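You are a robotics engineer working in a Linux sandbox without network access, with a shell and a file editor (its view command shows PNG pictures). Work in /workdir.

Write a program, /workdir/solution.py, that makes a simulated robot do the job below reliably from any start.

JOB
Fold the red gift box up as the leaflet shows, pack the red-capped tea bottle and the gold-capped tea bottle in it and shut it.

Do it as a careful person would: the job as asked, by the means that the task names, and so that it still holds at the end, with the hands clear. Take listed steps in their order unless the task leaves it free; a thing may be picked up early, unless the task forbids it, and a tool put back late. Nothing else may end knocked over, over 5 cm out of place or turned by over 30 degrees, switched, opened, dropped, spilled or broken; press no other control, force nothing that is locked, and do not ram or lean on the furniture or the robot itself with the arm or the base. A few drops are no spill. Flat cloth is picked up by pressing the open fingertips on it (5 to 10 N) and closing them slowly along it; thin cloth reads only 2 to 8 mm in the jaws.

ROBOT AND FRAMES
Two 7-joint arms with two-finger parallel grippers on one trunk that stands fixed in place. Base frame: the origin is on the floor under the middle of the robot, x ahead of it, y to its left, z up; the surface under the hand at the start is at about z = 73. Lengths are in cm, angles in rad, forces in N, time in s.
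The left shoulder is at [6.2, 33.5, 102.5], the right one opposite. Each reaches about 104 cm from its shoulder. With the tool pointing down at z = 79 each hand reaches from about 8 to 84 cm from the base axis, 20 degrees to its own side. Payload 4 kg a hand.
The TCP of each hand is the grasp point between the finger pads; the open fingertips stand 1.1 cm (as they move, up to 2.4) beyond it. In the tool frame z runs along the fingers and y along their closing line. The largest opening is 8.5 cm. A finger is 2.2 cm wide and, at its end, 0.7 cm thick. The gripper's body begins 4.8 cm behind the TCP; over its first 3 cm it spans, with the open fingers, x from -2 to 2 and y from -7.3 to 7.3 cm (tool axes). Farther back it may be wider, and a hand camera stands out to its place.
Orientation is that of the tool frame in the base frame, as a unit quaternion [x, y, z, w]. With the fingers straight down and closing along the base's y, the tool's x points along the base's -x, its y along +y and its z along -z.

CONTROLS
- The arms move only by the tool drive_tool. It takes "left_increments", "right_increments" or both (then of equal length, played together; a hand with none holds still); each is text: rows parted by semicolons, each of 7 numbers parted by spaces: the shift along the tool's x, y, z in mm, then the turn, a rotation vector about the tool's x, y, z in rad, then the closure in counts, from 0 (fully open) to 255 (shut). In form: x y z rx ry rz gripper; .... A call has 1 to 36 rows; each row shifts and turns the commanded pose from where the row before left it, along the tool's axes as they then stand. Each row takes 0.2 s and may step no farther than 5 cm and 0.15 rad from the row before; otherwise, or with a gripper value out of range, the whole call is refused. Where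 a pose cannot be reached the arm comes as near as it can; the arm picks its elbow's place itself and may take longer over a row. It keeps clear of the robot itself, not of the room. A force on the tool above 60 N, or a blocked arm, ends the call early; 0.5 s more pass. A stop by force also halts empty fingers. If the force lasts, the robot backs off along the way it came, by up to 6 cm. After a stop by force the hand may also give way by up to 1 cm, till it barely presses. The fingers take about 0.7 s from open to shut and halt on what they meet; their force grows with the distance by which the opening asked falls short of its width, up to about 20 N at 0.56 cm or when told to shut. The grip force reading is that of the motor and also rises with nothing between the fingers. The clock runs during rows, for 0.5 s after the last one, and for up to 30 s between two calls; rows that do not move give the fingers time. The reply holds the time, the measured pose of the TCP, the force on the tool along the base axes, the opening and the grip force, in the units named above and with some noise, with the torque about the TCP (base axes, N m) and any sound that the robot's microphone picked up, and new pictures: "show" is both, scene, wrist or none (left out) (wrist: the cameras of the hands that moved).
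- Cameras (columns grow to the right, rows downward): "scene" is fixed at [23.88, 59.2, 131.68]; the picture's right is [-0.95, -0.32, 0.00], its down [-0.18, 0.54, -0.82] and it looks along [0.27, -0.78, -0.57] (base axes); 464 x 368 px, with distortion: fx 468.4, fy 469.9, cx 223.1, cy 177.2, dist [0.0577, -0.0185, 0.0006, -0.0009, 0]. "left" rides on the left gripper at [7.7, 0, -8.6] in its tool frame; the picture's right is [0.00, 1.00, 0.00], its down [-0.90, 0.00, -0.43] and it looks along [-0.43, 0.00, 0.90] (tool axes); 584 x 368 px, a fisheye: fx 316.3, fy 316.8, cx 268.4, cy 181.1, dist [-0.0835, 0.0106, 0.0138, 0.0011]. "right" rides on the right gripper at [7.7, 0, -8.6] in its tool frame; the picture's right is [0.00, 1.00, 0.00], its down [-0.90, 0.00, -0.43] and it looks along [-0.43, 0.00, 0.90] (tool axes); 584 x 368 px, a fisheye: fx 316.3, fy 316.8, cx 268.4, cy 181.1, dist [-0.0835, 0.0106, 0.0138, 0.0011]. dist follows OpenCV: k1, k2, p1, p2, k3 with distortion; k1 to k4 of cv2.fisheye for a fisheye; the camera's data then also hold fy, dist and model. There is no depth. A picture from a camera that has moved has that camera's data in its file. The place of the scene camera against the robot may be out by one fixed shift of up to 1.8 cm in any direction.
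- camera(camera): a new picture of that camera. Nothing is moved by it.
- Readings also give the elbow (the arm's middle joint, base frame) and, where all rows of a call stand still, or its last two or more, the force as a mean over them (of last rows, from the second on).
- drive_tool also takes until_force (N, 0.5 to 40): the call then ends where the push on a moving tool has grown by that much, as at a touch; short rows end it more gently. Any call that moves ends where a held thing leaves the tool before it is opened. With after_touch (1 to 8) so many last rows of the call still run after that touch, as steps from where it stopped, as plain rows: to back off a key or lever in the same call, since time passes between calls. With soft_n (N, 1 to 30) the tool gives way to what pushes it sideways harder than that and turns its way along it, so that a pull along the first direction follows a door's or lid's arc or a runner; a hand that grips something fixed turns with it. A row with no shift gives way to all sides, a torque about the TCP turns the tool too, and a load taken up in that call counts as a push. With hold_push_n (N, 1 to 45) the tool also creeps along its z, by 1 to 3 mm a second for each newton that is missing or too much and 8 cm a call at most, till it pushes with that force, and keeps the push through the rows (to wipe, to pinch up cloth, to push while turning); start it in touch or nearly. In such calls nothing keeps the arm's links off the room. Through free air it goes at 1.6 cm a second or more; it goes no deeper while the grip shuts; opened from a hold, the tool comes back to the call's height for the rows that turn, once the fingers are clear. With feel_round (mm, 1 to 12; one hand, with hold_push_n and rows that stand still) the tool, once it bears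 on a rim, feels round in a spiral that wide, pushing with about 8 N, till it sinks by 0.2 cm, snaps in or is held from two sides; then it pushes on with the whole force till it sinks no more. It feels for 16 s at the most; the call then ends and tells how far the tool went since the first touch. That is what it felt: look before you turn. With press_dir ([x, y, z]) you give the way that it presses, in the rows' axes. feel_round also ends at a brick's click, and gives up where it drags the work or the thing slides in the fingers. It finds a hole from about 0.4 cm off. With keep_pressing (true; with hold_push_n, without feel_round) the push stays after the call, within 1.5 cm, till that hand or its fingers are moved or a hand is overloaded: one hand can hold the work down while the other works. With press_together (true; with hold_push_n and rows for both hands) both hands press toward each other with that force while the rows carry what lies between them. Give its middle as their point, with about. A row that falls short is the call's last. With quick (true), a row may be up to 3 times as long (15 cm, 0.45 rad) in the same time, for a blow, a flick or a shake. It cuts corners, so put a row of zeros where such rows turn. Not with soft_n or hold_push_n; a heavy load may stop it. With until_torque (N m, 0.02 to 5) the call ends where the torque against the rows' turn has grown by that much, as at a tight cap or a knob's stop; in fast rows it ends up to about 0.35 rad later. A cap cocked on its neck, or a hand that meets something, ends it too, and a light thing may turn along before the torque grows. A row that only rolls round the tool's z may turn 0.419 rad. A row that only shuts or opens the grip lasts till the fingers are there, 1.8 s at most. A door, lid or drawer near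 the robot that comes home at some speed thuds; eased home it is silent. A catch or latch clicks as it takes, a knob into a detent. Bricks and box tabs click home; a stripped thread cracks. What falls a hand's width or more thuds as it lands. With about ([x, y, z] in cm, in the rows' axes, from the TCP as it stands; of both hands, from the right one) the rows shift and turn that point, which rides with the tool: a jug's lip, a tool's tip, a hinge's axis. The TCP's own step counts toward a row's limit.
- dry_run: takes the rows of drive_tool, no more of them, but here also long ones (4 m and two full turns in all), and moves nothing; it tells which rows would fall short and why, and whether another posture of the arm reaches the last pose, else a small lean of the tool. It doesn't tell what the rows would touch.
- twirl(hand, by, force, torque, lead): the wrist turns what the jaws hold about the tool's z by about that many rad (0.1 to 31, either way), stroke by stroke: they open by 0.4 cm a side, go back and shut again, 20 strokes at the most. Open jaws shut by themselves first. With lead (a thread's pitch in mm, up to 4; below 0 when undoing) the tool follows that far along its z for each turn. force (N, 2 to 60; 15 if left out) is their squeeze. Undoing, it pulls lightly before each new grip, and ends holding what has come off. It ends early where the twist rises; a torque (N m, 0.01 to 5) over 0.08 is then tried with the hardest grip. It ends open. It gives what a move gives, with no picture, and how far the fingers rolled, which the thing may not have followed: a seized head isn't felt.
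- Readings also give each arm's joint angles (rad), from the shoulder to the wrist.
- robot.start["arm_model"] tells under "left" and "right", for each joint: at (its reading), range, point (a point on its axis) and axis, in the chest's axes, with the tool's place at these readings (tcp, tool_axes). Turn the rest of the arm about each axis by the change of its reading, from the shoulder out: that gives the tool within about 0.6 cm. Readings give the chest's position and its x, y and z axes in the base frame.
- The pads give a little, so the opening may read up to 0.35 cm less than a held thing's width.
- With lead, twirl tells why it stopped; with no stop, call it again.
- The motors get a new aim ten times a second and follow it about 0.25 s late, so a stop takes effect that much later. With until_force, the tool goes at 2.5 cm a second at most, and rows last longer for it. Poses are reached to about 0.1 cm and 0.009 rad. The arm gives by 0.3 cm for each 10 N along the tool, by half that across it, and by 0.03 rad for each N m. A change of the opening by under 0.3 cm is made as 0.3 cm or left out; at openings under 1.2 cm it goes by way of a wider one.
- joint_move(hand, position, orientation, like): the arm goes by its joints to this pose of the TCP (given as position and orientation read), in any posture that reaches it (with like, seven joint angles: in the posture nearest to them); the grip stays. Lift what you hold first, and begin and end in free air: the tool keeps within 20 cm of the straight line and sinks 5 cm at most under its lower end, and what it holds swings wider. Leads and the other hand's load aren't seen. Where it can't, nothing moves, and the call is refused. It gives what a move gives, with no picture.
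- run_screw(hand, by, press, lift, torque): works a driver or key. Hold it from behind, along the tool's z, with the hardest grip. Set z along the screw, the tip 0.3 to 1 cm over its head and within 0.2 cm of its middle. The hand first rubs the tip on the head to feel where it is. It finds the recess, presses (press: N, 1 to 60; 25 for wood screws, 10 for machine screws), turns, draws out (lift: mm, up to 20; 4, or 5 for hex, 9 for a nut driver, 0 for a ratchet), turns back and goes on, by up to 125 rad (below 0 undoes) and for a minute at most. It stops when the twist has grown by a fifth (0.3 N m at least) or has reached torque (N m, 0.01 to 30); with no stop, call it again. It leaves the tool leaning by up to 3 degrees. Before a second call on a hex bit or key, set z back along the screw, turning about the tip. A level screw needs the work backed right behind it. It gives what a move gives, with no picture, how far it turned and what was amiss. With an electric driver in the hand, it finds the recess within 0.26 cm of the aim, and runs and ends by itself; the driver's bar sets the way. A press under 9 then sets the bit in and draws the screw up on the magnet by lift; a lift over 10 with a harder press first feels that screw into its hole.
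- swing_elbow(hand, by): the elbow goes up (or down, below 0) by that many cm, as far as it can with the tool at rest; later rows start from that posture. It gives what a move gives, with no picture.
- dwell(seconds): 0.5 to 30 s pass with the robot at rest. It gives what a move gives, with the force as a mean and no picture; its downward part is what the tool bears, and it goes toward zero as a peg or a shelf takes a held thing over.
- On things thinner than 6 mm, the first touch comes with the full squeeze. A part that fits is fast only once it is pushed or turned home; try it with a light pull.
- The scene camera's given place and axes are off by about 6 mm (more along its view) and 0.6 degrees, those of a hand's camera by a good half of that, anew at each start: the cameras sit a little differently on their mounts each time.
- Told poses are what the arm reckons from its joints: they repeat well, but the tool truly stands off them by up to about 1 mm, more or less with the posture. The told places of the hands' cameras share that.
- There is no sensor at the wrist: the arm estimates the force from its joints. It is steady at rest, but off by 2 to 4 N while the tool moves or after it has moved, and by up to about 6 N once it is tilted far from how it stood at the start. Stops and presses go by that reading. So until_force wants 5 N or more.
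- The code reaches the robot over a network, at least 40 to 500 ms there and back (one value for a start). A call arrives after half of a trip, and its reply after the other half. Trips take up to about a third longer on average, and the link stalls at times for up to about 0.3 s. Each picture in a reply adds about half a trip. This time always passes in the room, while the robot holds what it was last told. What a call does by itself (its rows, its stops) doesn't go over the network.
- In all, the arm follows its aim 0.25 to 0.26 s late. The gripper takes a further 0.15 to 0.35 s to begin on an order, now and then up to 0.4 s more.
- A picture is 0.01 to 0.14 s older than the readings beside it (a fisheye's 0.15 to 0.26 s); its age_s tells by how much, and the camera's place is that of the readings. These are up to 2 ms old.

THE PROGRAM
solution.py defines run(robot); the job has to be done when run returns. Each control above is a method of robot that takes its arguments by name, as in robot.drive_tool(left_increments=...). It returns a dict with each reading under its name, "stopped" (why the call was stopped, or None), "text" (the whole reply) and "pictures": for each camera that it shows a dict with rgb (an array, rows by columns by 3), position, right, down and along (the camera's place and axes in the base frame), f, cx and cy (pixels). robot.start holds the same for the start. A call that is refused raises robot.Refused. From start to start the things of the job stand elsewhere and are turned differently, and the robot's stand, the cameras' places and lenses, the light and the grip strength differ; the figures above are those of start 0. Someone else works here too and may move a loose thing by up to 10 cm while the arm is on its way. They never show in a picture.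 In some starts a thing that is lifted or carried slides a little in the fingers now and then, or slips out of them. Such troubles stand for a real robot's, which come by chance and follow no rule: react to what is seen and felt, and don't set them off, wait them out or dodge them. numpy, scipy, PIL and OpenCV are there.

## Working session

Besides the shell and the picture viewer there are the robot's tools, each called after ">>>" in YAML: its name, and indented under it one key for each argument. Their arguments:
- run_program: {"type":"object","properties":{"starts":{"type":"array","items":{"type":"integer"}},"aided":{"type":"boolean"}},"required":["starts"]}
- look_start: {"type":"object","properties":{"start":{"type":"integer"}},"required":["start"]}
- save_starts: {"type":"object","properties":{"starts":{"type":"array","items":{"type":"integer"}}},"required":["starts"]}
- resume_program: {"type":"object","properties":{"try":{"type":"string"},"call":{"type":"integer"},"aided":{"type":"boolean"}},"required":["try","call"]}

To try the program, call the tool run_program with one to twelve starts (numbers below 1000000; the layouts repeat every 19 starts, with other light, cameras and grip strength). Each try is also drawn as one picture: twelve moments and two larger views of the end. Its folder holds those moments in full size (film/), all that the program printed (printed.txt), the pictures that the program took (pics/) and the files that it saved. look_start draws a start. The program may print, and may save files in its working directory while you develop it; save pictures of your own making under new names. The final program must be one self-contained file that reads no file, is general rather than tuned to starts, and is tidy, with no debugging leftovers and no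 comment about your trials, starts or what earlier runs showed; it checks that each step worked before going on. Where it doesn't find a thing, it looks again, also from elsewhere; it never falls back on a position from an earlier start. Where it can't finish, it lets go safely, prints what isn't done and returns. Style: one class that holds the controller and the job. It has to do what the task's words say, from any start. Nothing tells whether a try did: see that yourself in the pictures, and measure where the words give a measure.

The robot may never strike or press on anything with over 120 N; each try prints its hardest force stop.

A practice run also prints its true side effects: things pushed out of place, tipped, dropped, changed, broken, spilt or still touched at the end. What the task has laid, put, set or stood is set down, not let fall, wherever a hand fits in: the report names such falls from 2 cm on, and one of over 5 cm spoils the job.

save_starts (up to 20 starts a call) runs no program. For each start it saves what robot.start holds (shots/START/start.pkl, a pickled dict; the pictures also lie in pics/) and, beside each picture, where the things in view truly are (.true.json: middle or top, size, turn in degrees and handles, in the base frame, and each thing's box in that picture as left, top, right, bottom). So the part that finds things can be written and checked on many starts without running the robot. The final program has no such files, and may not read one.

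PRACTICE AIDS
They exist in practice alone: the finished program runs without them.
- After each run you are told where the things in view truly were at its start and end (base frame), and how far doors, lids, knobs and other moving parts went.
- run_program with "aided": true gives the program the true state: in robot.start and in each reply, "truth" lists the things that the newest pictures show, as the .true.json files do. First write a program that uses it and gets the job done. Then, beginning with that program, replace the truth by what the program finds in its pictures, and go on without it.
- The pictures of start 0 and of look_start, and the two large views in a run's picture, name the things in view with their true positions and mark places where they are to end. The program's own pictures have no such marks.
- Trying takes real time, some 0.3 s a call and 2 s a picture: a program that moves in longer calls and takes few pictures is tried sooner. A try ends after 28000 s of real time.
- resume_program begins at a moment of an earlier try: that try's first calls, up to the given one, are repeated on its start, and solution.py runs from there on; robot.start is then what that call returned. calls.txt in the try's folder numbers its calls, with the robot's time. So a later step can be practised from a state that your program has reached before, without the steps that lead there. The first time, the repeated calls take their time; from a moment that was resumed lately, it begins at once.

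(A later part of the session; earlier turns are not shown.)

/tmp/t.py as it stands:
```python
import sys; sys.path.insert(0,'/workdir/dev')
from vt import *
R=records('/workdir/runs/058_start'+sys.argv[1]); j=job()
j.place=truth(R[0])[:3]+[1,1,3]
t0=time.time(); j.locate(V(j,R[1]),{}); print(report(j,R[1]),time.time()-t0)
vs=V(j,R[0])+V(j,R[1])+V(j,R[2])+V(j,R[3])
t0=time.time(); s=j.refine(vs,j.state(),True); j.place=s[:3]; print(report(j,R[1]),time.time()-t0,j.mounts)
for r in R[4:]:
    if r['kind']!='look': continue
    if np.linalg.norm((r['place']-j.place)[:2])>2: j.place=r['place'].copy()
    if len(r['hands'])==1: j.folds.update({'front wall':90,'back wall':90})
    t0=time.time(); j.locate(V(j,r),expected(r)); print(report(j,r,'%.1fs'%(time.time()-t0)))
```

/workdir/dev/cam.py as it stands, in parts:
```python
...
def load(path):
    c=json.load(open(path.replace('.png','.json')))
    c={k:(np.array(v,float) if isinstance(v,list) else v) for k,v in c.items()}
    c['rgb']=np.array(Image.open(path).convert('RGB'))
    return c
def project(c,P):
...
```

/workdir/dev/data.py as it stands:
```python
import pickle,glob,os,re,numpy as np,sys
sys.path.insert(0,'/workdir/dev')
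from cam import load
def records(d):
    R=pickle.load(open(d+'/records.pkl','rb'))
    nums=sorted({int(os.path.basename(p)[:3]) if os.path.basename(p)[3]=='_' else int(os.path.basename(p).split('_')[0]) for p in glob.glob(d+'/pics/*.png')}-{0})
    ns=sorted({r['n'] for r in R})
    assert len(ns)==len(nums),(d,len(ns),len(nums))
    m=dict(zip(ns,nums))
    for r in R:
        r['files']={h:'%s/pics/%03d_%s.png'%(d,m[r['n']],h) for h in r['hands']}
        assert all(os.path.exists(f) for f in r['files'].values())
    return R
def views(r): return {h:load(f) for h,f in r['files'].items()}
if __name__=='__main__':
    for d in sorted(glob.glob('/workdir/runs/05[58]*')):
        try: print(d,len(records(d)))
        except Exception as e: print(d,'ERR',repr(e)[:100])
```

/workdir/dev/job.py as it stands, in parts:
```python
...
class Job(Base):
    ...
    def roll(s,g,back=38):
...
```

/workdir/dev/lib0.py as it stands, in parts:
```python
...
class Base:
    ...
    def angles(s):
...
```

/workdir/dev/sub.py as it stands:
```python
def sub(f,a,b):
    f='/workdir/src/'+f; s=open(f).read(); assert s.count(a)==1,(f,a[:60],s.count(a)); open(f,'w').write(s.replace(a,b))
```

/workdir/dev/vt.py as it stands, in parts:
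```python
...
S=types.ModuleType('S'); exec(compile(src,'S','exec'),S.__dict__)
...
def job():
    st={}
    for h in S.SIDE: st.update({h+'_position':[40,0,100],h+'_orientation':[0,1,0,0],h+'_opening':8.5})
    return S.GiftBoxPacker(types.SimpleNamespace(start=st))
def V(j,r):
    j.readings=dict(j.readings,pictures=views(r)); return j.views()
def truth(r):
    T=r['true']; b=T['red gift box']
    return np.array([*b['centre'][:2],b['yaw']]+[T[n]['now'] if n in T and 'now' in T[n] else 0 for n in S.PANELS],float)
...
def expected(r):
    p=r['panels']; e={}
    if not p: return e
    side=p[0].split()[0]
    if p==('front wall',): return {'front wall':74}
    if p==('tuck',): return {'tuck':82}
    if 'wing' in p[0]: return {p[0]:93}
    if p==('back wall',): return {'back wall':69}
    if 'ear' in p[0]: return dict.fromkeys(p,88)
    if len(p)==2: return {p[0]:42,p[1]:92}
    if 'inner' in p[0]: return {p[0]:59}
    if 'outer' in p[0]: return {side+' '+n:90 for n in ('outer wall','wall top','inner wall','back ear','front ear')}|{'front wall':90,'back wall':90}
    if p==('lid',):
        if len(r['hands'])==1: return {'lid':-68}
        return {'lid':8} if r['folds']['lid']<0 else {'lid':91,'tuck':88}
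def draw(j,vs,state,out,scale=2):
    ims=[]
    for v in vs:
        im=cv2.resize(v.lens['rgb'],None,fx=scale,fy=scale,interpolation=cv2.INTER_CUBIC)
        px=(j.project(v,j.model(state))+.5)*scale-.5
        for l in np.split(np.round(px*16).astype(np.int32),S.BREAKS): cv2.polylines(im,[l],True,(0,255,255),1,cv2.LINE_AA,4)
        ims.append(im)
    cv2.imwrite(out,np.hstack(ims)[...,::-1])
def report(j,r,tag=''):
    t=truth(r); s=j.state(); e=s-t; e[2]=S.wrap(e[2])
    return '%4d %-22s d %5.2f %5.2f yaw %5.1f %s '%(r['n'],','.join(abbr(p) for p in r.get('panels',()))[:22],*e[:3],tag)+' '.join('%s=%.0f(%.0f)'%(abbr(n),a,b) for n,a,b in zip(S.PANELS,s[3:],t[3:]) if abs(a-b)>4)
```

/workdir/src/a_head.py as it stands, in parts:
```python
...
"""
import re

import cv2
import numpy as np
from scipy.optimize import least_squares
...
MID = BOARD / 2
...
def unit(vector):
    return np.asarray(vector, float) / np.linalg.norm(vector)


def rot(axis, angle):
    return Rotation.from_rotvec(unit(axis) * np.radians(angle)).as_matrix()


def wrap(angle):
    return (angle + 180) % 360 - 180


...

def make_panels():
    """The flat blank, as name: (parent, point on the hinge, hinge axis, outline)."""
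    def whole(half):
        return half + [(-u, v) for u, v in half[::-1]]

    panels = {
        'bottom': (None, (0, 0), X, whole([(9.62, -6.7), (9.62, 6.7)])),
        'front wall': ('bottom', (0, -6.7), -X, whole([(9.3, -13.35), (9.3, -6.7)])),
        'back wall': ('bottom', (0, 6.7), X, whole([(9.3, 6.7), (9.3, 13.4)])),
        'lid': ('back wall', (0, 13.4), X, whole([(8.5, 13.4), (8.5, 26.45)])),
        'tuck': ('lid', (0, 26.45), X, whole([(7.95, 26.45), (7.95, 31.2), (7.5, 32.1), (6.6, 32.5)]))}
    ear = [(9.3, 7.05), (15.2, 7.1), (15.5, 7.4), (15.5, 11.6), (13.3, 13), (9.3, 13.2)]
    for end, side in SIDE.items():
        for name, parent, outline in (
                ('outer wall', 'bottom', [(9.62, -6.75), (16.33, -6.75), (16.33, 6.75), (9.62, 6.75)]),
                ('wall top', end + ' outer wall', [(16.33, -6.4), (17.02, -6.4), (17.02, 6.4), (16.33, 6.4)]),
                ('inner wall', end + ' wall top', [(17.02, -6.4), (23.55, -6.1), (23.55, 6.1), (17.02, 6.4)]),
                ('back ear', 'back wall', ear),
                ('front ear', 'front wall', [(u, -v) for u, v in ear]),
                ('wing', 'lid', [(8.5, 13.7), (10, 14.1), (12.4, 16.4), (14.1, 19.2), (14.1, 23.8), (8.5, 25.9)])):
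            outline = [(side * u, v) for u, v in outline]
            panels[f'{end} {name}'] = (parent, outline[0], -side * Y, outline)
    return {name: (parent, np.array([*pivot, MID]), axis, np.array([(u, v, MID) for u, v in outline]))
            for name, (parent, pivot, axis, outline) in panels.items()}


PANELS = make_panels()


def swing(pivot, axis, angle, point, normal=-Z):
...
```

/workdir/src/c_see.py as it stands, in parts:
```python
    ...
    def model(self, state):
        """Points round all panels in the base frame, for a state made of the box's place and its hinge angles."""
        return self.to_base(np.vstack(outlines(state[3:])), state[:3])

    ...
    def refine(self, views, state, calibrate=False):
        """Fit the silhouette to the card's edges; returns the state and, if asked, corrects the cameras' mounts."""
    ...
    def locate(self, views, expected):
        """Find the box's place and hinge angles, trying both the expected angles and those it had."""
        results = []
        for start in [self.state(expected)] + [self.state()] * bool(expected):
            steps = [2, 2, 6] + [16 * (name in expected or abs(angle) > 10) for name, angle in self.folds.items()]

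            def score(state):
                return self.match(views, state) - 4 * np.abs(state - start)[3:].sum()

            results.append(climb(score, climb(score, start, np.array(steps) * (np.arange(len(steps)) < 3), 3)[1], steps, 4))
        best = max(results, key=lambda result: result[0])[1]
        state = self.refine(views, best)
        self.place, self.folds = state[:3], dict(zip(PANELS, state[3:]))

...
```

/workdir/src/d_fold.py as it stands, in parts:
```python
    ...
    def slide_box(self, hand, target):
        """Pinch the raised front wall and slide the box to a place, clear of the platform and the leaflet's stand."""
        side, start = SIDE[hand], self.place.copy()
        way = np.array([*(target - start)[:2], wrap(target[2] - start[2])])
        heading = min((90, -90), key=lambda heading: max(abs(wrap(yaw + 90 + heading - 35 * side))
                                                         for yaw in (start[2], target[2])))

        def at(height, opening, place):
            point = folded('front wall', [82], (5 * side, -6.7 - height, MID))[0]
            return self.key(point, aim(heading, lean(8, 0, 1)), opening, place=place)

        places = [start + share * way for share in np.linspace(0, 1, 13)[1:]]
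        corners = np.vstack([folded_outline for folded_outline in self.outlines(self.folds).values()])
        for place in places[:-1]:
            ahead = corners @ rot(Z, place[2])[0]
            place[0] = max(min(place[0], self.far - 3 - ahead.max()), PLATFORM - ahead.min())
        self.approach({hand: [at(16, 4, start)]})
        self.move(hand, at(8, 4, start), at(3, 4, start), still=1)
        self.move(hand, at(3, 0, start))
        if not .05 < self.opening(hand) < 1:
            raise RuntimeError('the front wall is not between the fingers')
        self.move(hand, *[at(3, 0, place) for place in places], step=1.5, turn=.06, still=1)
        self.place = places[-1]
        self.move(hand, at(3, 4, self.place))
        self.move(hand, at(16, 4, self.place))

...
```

```bash
cd /workdir; python3 - <<'E'
import sys; sys.path.insert(0,'dev')
from sub import sub
sub('a_head.py','''    return Rotation.from_rotvec(unit(axis) * np.radians(angle)).as_matrix()
''','''    return cv2.Rodrigues(unit(axis) * np.radians(angle))[0]
''')
sub('a_head.py','''import re

''','''import re
from types import SimpleNamespace

''')
sub('a_head.py','''    return {name: (parent, np.array([*pivot, MID]), axis, np.array([(u, v, MID) for u, v in outline]))
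            for name, (parent, pivot, axis, outline) in panels.items()}
''','''    return {name: (parent, np.array([*pivot, MID]), axis, trace(outline))
            for name, (parent, pivot, axis, outline) in panels.items()}
''')
sub('a_head.py','''def make_panels():
''','''def trace(corners):
    """Points along a flat outline, about a centimetre apart."""
    corners = np.array([(u, v, MID) for u, v in corners])
    return np.vstack([np.linspace(start, end, int(np.linalg.norm(end - start)) + 1, endpoint=False)
                      for start, end in zip(corners, np.roll(corners, -1, axis=0))])


def make_panels():
''')
sub('a_head.py','''PANELS = make_panels()
''','''PANELS = make_panels()
BREAKS = np.cumsum([len(outline) for *_, outline in PANELS.values()])[:-1]
''')
s=open('src/a_head.py').read().rstrip('\n')+'\n\n'
open('src/a_head.py','w').write(s+'''
def outlines(angles):
    """The outlines of the panels in the box frame, with the hinges at these angles."""
    frames, result = {None: (np.eye(3), np.zeros(3))}, []
    for angle, (name, (parent, pivot, axis, outline)) in zip(angles, PANELS.items()):
        (turn, shift), fold = frames[parent], rot(axis, angle)
        turn, shift = frames[name] = turn @ fold, shift + turn @ (pivot - fold @ pivot)
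        result.append(outline @ turn.T + shift)
    return np.vstack(result)


def silhouette(pixels, shape):
    """The mask that the panels cover, from the pixels of their outlines."""
    mask = np.zeros(shape, np.uint8)
    for loop in np.split(np.round(16 * pixels).astype(np.int32), BREAKS):
        cv2.fillPoly(mask, [loop], 1, shift=4)
    return mask > 0


def climb(score, state, steps, levels):
    """Hill-climb a score along each coordinate, with ever smaller steps; returns the best score and its state."""
    best = score(state)
    for scale in .5 ** np.arange(levels):
        moves, before = np.diag(scale * np.asarray(steps, float))[np.flatnonzero(steps)], None
        while best != before:
            before = best
            for move in moves:
                best, state = max((best, state), *[(score(trial), trial) for trial in (state + move, state - move)],
                                  key=lambda pair: pair[0])
    return best, state


def sample(image, pixels):
    """An image's values at rows of pixels, 0 beyond its border."""
    return cv2.remap(image, pixels.astype(np.float32), None, cv2.INTER_LINEAR)


def grow(mask, pixels):
    return cv2.dilate(mask.astype(np.uint8), cv2.getStructuringElement(cv2.MORPH_ELLIPSE, (2 * pixels + 1,) * 2)) > 0


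''')
sub('c_see.py','np.vstack(outlines(state[3:]))','outlines(state[3:])')
sub('d_fold.py','np.vstack([folded_outline for folded_outline in self.outlines(self.folds).values()])','outlines(self.folds.values())')
E
python3 /tmp/t.py 0
```

```text
   5                        d  0.24  0.11 yaw  -0.0   0.3014261722564697
   5                        d -0.09  0.08 yaw   0.2   0.7058899402618408 {'left': array([-0.11, -0.34,  0.72,  0.  , -0.01, -0.  ]), 'right': array([ 0.33, -0.24, -0.03,  0.  , -0.  ,  0.01])}
  25                        d  0.01  0.14 yaw   0.2 0.2s 
  33                        d  0.00  0.16 yaw  -0.0 0.2s 
  51 fwall                  d  0.01  0.17 yaw   0.0 0.3s 
  61                        d -0.02  0.13 yaw   0.0 0.3s 
  78 tuck                   d -0.08  0.20 yaw  -0.4 0.3s 
  96 Lwing                  d -0.01  0.11 yaw   0.4 0.3s 
 114 Rwing                  d -0.07  0.12 yaw  -0.3 0.3s 
 133 bwall                  d -0.03  0.12 yaw   0.1 0.5s 
 143                        d -0.01  0.18 yaw   0.2 0.3s tuck=37(74) Lwing=99(93)
 160 Rbear,Rfear            d -0.02  0.20 yaw   0.0 0.5s tuck=59(74) Rbear=91(87)
 177 Lbear,Lfear            d  0.02  0.12 yaw   0.1 0.6s Rbear=92(87)
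 195 Rin                    d -0.01  0.15 yaw   0.1 0.5s Rin=63(58) Rbear=93(87)
 213 Rout,Rin               d -0.00  0.15 yaw   0.0 0.6s Rin=103(92) Rbear=92(87)
 227 lid                    d  0.15  0.10 yaw   0.6 0.4s Lbear=90(80) Lfear=90(85) Rbear=92(88)
 255 Rout                   d  0.10  0.16 yaw  -0.2 0.7s Lbear=90(79) Lfear=90(82) Rtop=90(86)
 273 Lin                    d  0.09  0.18 yaw   0.7 0.6s Lbear=90(83) Lfear=89(84) Rtop=90(86)
 291 Lout,Lin               d  0.06  0.07 yaw   0.7 0.6s Rtop=90(86)
 318 Lout                   d  0.06  0.15 yaw  -0.1 0.7s Ltop=90(82) Lin=90(98) Rtop=90(86)
 329                        d -0.02  0.13 yaw  -0.1 0.4s Ltop=90(82) Lin=90(98) Rout=105(90) Rtop=90(86) Rbear=98(90)
 338                        d -0.01  0.15 yaw  -0.1 0.4s Ltop=90(82) Lin=90(98) Rtop=90(86) Rbear=98(90)
 349                        d  0.02  0.14 yaw  -0.1 0.4s Ltop=90(82) Lin=90(98) Rtop=90(86) Rbear=98(90)
 358                        d  0.07  0.15 yaw  -0.1 0.4s Ltop=90(82) Lin=90(98) Rtop=90(86) Rbear=98(90)
 367 lid                    d  0.18  0.07 yaw   0.4 0.8s Ltop=90(81) Lin=90(98) Rtop=90(85) Rin=90(94) Rbear=98(90)
 385 lid                    d  0.15  0.17 yaw   0.6 0.8s Ltop=90(81) Lin=90(98) Rtop=90(85) Rin=90(94) Rbear=98(90)
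```

```bash
cd /workdir; cat > /tmp/t2.py <<'E'
import sys; sys.path.insert(0,'/workdir/dev')
from vt import *
R=records('/workdir/runs/058_start0'); j=job()
j.place=truth(R[0])[:3]
vs=V(j,R[0])+V(j,R[1])+V(j,R[2])+V(j,R[3]); s=j.refine(vs,j.state(),True)
r=[r for r in R if r['n']==143][0]
draw(j,V(j,r),truth(r),'/tmp/a.png',2.5)
im=cv2.imread('/tmp/a.png'); cv2.imwrite('/tmp/a.png',np.hstack([im[:650,200:1050],im[:650,1460+280:1460+1130]]))
E
python3 /tmp/t2.py
```

```text
(no output)
```

View /tmp/a.png

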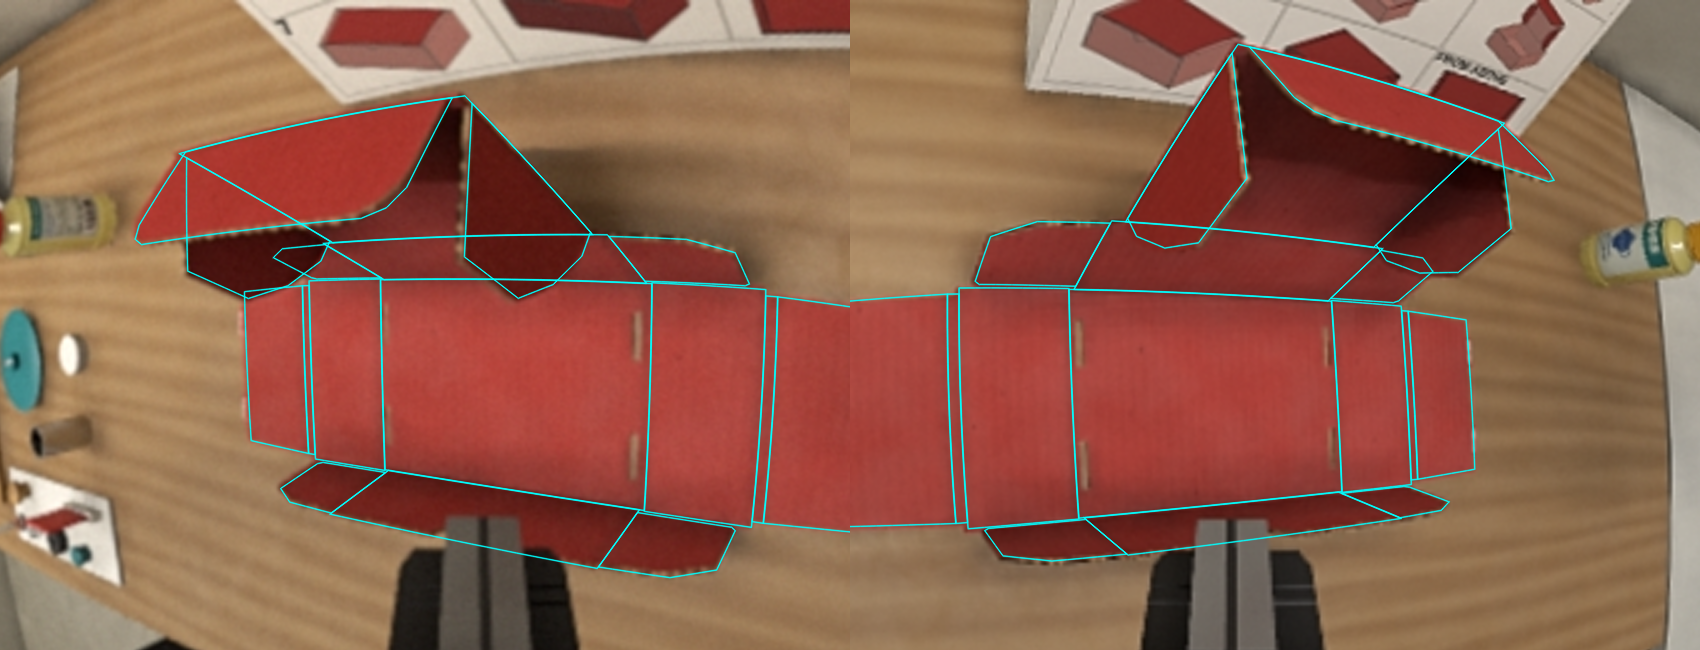

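```bash
cd /workdir; python3 - <<'E'
import sys; sys.path.insert(0,'dev')
from sub import sub
sub('c_see.py',"[16 * (name in expected or abs(angle) > 10) for name, angle in self.folds.items()]","[16 * (name in expected or name in LOOSE and abs(angle) > 10) for name, angle in self.folds.items()]")
sub('a_head.py',"BREAKS =","LOOSE = ('front wall', 'back wall', 'lid')      # any step may shift these\nBREAKS =")
s=open('dev/vt.py').read().replace("return {'lid':8} if","return {'lid':8,'tuck':82} if"); open('dev/vt.py','w').write(s)
E
cat > /tmp/t.py <<'E'
import sys; sys.path.insert(0,'/workdir/dev')
from vt import *
from multiprocessing import Pool
def one(d):
    R=records(d); j=job(); out=[]
    j.place=truth(R[0])[:3]+[1,1,3]
    j.locate(V(j,R[1]),{})
    vs=V(j,R[0])+V(j,R[1])+V(j,R[2])+V(j,R[3])
    s=j.refine(vs,j.state(),True); j.place=s[:3]
    for r in R[4:]:
        if r['kind']!='look': continue
        if np.linalg.norm((r['place']-j.place)[:2])>2: j.place=r['place'].copy()
        if len(r['hands'])==1: j.folds.update({'front wall':90,'back wall':90})
        j.locate(V(j,r),expected(r)); e=j.state()-truth(r); e[2]=S.wrap(e[2]); out.append((r['n'],r['panels'],e,report(j,r)))
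    return d,out,j.mounts
if __name__=='__main__':
    D=sorted(glob.glob('/workdir/runs/058*'))+['/workdir/runs/055_start%d'%i for i in (2,5,8)]
    res=Pool(2).map(one,D); pickle.dump(res,open('/tmp/res.pkl','wb'))
    for d,out,m in res:
        E=np.array([o[2] for o in out]); print(d[-11:],'mean',E[:,:3].mean(0),'sd',E[:,:3].std(0),'max',np.abs(E[:,:3]).max(0))
        for n,p,e,t in out:
            idx=[3+i for i,k in enumerate(S.PANELS) if k in p or k in S.LOOSE+('tuck',)]
            if np.abs(e[:2]).max()>.35 or abs(e[2])>1.5 or np.abs(e[idx]).max()>8: print('     ',t[:170])
E
time python3 /tmp/t.py
```

```text
/058_start0 mean [0.02 0.14 0.09] sd [0.06 0.03 0.28] max [0.18 0.21 0.67]
       213 Rout,Rin               d -0.00  0.15 yaw   0.0  Rin=103(92) Rbear=93(87)
/058_start1 mean [-0.12  0.    0.09] sd [0.06 0.05 0.27] max [0.25 0.14 0.55]
       206 Rout,Rin               d -0.21  0.04 yaw  -0.1  Rin=105(92) Rbear=92(87) Rfear=91(87)
       369 lid                    d -0.04  0.00 yaw   0.5  fwall=116(90) Ltop=90(84) Lin=90(95) Rtop=89(84) Rin=90(95)
       387 lid                    d  0.03 -0.03 yaw  -0.0  fwall=117(89) Ltop=89(84) Lin=90(95) Rtop=89(84) Rin=90(95)
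058_start12 mean [ 0.1  -0.07  0.28] sd [0.06 0.03 0.29] max [0.22 0.14 0.98]
058_start13 mean [ 0.03 -0.13  0.09] sd [0.17 0.05 0.26] max [0.72 0.24 0.75]
       125 bwall                  d -0.72 -0.20 yaw   0.1  fwall=81(72)
       205 Rout,Rin               d -0.01 -0.12 yaw  -0.2  Lfear=93(89) Rin=104(92) Rbear=94(89) Rfear=94(86)
058_start15 mean [ 0.01 -0.02  0.08] sd [0.09 0.11 0.29] max [0.24 0.5  0.9 ]
       205 Rout,Rin               d -0.05 -0.03 yaw   0.3  Lfear=93(88) Rin=104(92) Rbear=93(87) Rfear=93(86)
       309 Lout                   d -0.04  0.50 yaw  -0.9  bottom=-4(0) fwall=95(88) bwall=65(88) lid=-86(-68) tuck=78(73) Lout=68(52) Ltop=-4(34) Lin=96(84) Lfear=94(88) Lwing
       389 lid                    d  0.13 -0.00 yaw  -0.1  lid=4(9) tuck=113(28) Ltop=-4(80) Lin=79(100) Lwing=97(92) Rbear=85(90) Rfear=85(90)
058_start16 mean [ 0.05 -0.06 -0.01] sd [0.04 0.04 0.26] max [0.13 0.13 0.59]
       206 Rout,Rin               d  0.02  0.00 yaw  -0.2  Rin=102(92) Rbear=93(88)
058_start17 mean [ 0.05  0.01 -0.01] sd [0.05 0.04 0.22] max [0.13 0.08 0.49]
       207 Rin                    d  0.07  0.05 yaw  -0.1  Rtop=-0(8) Rin=64(55)
       225 Rout,Rin               d  0.07  0.08 yaw  -0.2  Rtop=-0(9) Rin=100(86) Rbear=91(87)
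058_start18 mean [0.13 0.03 0.43] sd [0.06 0.04 0.37] max [0.24 0.07 0.96]
       205 Rout,Rin               d  0.11  0.02 yaw   0.2  Rtop=0(5) Rin=100(90) Rbear=92(88)
/058_start3 mean [0.06 0.07 0.14] sd [0.09 0.04 0.25] max [0.29 0.11 0.67]
       205 Rout,Rin               d  0.04  0.06 yaw  -0.1  Rin=105(93) Rbear=94(88) Rfear=93(87)
       448 lid                    d  0.13  0.09 yaw   0.2  fwall=82(91) Ltop=90(80) Lin=90(100)
/058_start4 mean [0.05 0.01 0.23] sd [0.04 0.03 0.22] max [0.15 0.07 0.54]
       205 Rout,Rin               d  0.04  0.05 yaw   0.1  Lfear=94(89) Rin=102(92) Rbear=95(88) Rfear=92(87)
/058_start6 mean [ 0.01 -0.01  0.11] sd [0.06 0.04 0.27] max [0.16 0.08 0.58]
       214 Rout,Rin               d -0.08  0.06 yaw  -0.2  Rin=103(92) Rbear=93(88) Rfear=92(87)
/058_start7 mean [0.12 0.02 0.27] sd [0.06 0.03 0.31] max [0.22 0.07 0.62]
/055_start2 mean [ 0.05  0.31 -0.47] sd [0.27 0.96 1.55] max [0.85 3.04 6.13]
       220 Rout,Rin               d -0.01 -0.10 yaw  -0.1  Rin=102(92) Rbear=91(87)
       296 lid                    d  0.68  3.04 yaw  -4.1  bwall=100(91) lid=-71(-54) Lfear=87(79) Rout=48(90) Rtop=-0(91) Rin=100(88)
       357 lid                    d  0.85  2.93 yaw  -6.1  bwall=105(91) lid=-82(-52) Lbear=91(80) Lfear=87(79) Lwing=87(94) Rout=49(90) Rtop=-0(91) Rin=99(88)
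       408                        d  0.19 -0.10 yaw  -0.1  bwall=99(91) lid=-62(-53) Lbear=91(79) Lfear=87(79) Rout=50(90) Rtop=-0(92) Rin=98(88)
       418 lid                    d -0.51  1.83 yaw  -0.2  lid=-64(-52) tuck=85(80) Lbear=91(80) Lfear=87(79) Rout=58(90) Rtop=-0(92) Rin=99(88)
/055_start5 mean [-0.01 -0.19  0.16] sd [0.09 0.74 0.28] max [0.26 3.56 0.6 ]
       206 Rout,Rin               d -0.02  0.02 yaw  -0.0  Rin=101(92) Rbear=93(87)
       387 lid                    d -0.26 -3.56 yaw   0.6  fwall=108(89) lid=43(91) tuck=112(89) Lout=44(90) Ltop=0(80) Rout=40(90) Rtop=0(88) Rin=106(91)
/055_start8 mean [-0.01 -0.16 -0.01] sd [0.14 0.77 0.26] max [0.6  3.67 0.51]
       376 lid                    d -0.60 -3.67 yaw   0.1  Lout=41(90) Ltop=0(87) Lin=97(92) Lbear=94(90) Lfear=96(90) Rout=40(90) Rtop=0(92) Rin=106(88) Rbear=94(90)
real	1m22.171s
user	2m27.565s
sys	0m1.961s
```

```bash
cd /workdir; cat > /tmp/t2.py <<'E'
import sys; sys.path.insert(0,'/workdir/dev')
from vt import *
res={d:(o,m) for d,o,m in pickle.load(open('/tmp/res.pkl','rb'))}
ims=[]
for a in sys.argv[1:]:
    k,n=a.split(':'); d='/workdir/runs/058_start'+k; R=records(d); j=job(); j.mounts=res[d][1]
    r=[r for r in R if r['n']==int(n)][0]; e=[o[2] for o in res[d][0] if o[0]==int(n)][0]
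    vs=V(j,r); draw(j,vs,truth(r)+e,'/tmp/a.png',1.3); im=cv2.imread('/tmp/a.png')[:330]
    m=np.hstack([cv2.resize((v.card*127+127).astype(np.uint8),None,fx=1.3,fy=1.3) for v in vs])[:330]
    w=im.shape[1]//2; cut=lambda x: np.hstack([x[:,130:560],x[:,w+150:w+580]])
    ims.append(np.hstack([cut(im),cut(cv2.cvtColor(m,cv2.COLOR_GRAY2BGR))]))
cv2.imwrite('/tmp/a.png',np.vstack(ims))
E
python3 /tmp/t2.py 13:125 1:369 15:389
```

```text
(no output)
```

View /tmp/a.png

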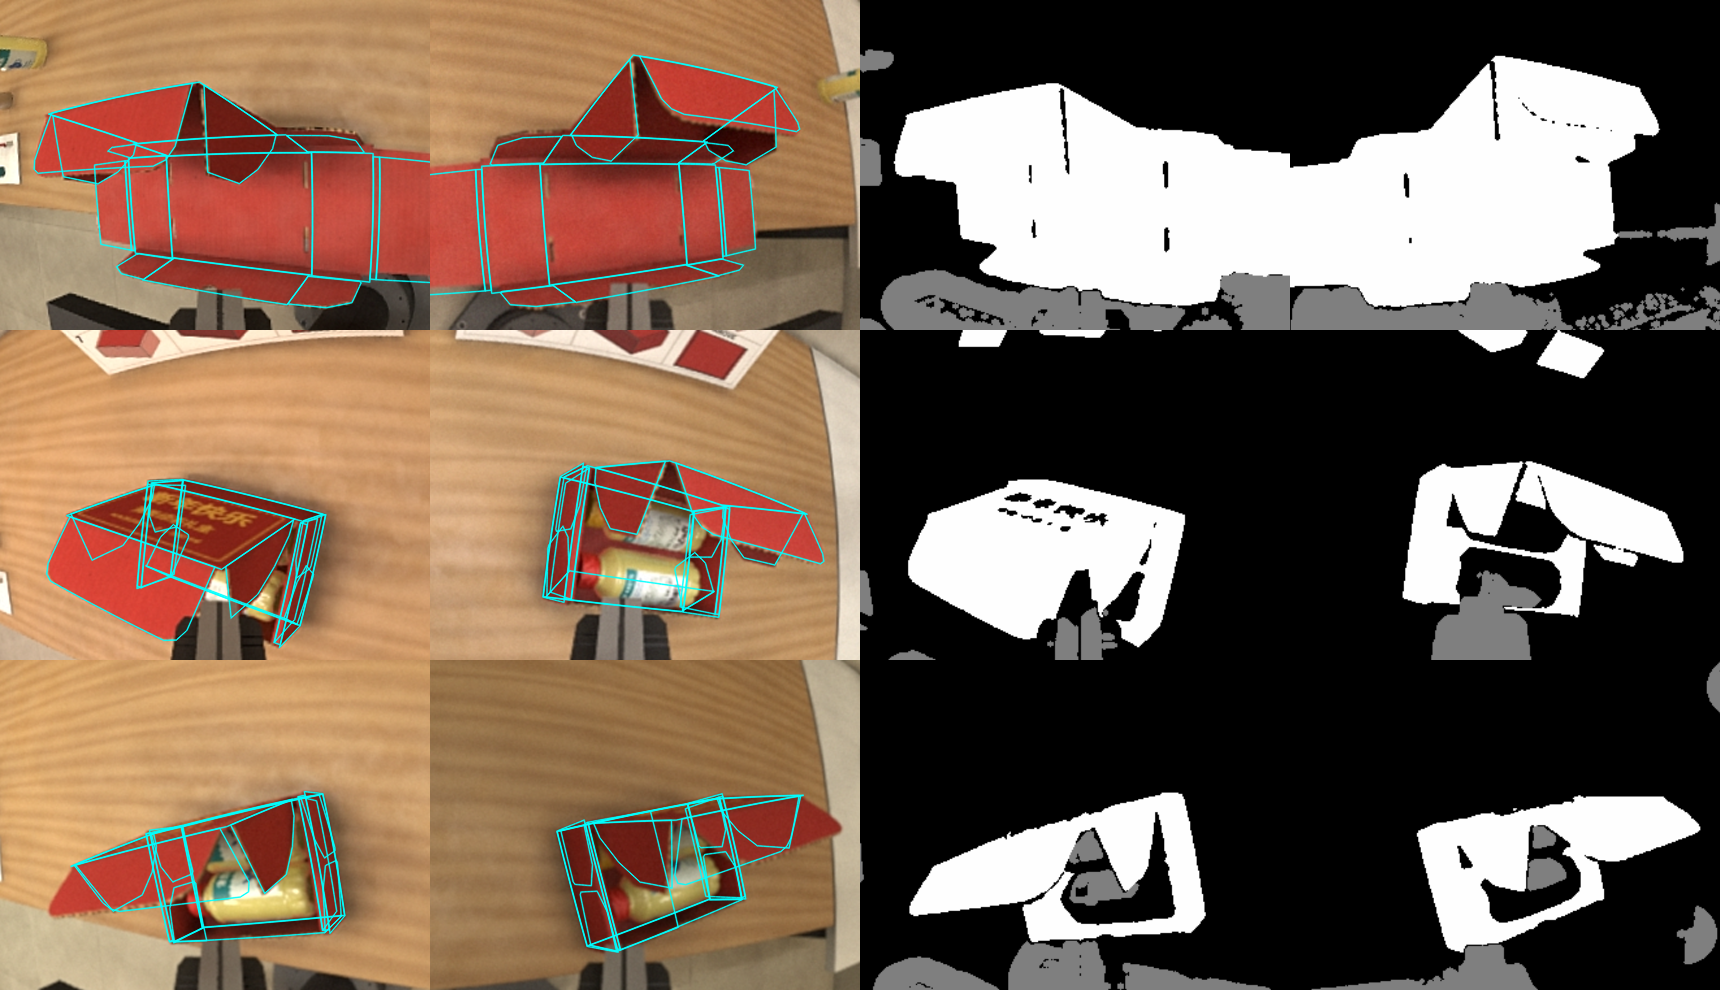

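```bash
cd /workdir; for k in 13 15; do awk '/^\[(6[0-9]|[7-9][0-9]|1[0-3][0-9]) /' runs/058_start$k/log.txt | grep -o "^\[[0-9]* [0-9]*s\] [a-z_]*\|@[-0-9.,]*\( t[0-9]*\)\?" | paste -s | sed 's/\t@/ @/g' | tr '\t' '\n' | grep @ | tr '\n' ';'; echo; done; python3 - <<'E'
import sys; sys.path.insert(0,'/workdir/dev')
from data import *
import cv2
for d in sorted(glob.glob('/workdir/runs/058*')):
    R=[r for r in records(d) if r['kind']=='look' and len(r['hands'])==2]; o=[]
    for h in ('left','right'):
        A=[]
        for r in R[3::3]:
            c=load(r['files'][h]); im=cv2.GaussianBlur(c['rgb'].astype(np.float32),(0,0),.7); cx,cy=int(c['cx']),int(c['cy'])
            A.append(im[cy+45:cy+75,cx-25:cx+25].reshape(-1,3))
        A=np.vstack(A); A=A[A[:,1]>.66*A[:,0]]; b=A[A.max(1)<65]; p=A[(A.max(1)>80)&(A[:,2]>.62*A[:,0])]
        f=lambda a:'%s r%.2f'%(np.median(a,0).astype(int),np.percentile(a.min(1)/a.max(1),10)) if len(a) else '-'
        o.append('black %s pad %s'%(f(b),f(p)))
    print(d[-7:],*o,sep=' | ')
E
```

```text
[61 157s] prise @37.6,5.5,-88 t;[96 256s] prise @37.8,5.5,-88;[118 324s] fold_back_wall @37.7,5.7,-88;[129 355s] slide_box @50.1,-0.1,-90;
[61 144s] prise @37.6,5.4,-88 t;[93 229s] prise @37.8,5.5,-88;[110 270s] hold @37.9,5.7,-88;[129 326s] slide_box @50.1,-0.1,-90;
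_start0 | black [41 38 36] r0.78 pad [122 114 106] r0.86 | black [36 31 27] r0.71 pad [90 82 73] r0.79
_start1 | black [53 48 44] r0.81 pad [146 135 125] r0.85 | black [39 30 24] r0.54 pad [114  96  81] r0.70
start12 | black [35 31 28] r0.72 pad [105  98  91] r0.85 | black [27 23 19] r0.62 pad [86 78 71] r0.80
start13 | black [42 36 31] r0.65 pad [126 112 100] r0.78 | black [38 31 25] r0.54 pad [99 86 74] r0.72
start15 | black [39 35 29] r0.64 pad [112 103  89] r0.78 | black [41 34 27] r0.57 pad [111  97  82] r0.73
start16 | black [31 29 24] r0.70 pad [95 91 81] r0.84 | black [31 26 21] r0.57 pad [86 77 67] r0.71
start17 | black [32 30 24] r0.67 pad [106 101  88] r0.83 | black [22 18 13] r0.51 pad [82 76 64] r0.77
start18 | black [38 35 31] r0.75 pad [104  98  90] r0.85 | black [33 28 23] r0.62 pad [98 89 79] r0.78
_start3 | black [43 39 35] r0.79 pad [132 127 120] r0.89 | black [33 31 26] r0.76 pad [102 100  91] r0.87
_start4 | black [35 31 26] r0.68 pad [109 102  93] r0.84 | black [30 24 19] r0.57 pad [94 84 72] r0.75
_start6 | black [48 45 43] r0.85 pad [123 118 112] r0.80 | black [39 35 30] r0.72 pad [117 107  97] r0.83
_start7 | black [36 33 31] r0.78 pad [103  97  92] r0.88 | black [29 23 19] r0.57 pad [91 83 75] r0.76
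```

```bash
cd /workdir; cat > /tmp/t3.py <<'E'
import sys; sys.path.insert(0,'/workdir/dev')
from vt import *
import cam
res={d:(o,m) for d,o,m in pickle.load(open('/tmp/res.pkl','rb'))}
rows=[]
for k in (1,13,17):
    d='/workdir/runs/058_start%d'%k; R=records(d); j=job(); j.mounts=res[d][1]; ims=[]
    for name in ('red','gold'):
        for r,h in ((R[3],'left' if name=='red' else 'right'),(R[1],'right' if name=='red' else 'left'),([r for r in R[6:] if r.get('name')==name][0],None),([r for r in R if r['kind']=='look' and not r['panels']][-1],'left')):
            v=[v for v in V(j,r) if h in (None,v.hand)][0]; t=r['true'][name+'-capped tea bottle']; c=np.array(t['centre'])
            ax=S.Z if t['tilt']<5 else S.unit(np.array(r['true'][name+' bottle cap']['centre'])-c)
            e=S.unit(np.cross(ax,c-v.position)); a=np.arange(-4,4,.05); b=np.arange(9,-9,-.05)
            up=ax if h else np.cross(S.unit(c-v.position),e); c0=c if h else c+5*S.Z
            P=c0+a[None,:,None]*e+b[:,None,None]*up
            im=S.sample(v.lens['rgb'],j.project(v,P))
            if h:
                for z in range(0,16): cv2.line(im,(0,int((9+7.3-z)*20)),(6+8*(z%5==0),int((9+7.3-z)*20)),(0,255,255))
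            ims.append(im)
    rows.append(np.hstack(ims))
cv2.imwrite('/tmp/a.png',np.vstack(rows)[...,::-1])
E
python3 /tmp/t3.py
```

```text
(no output)
```

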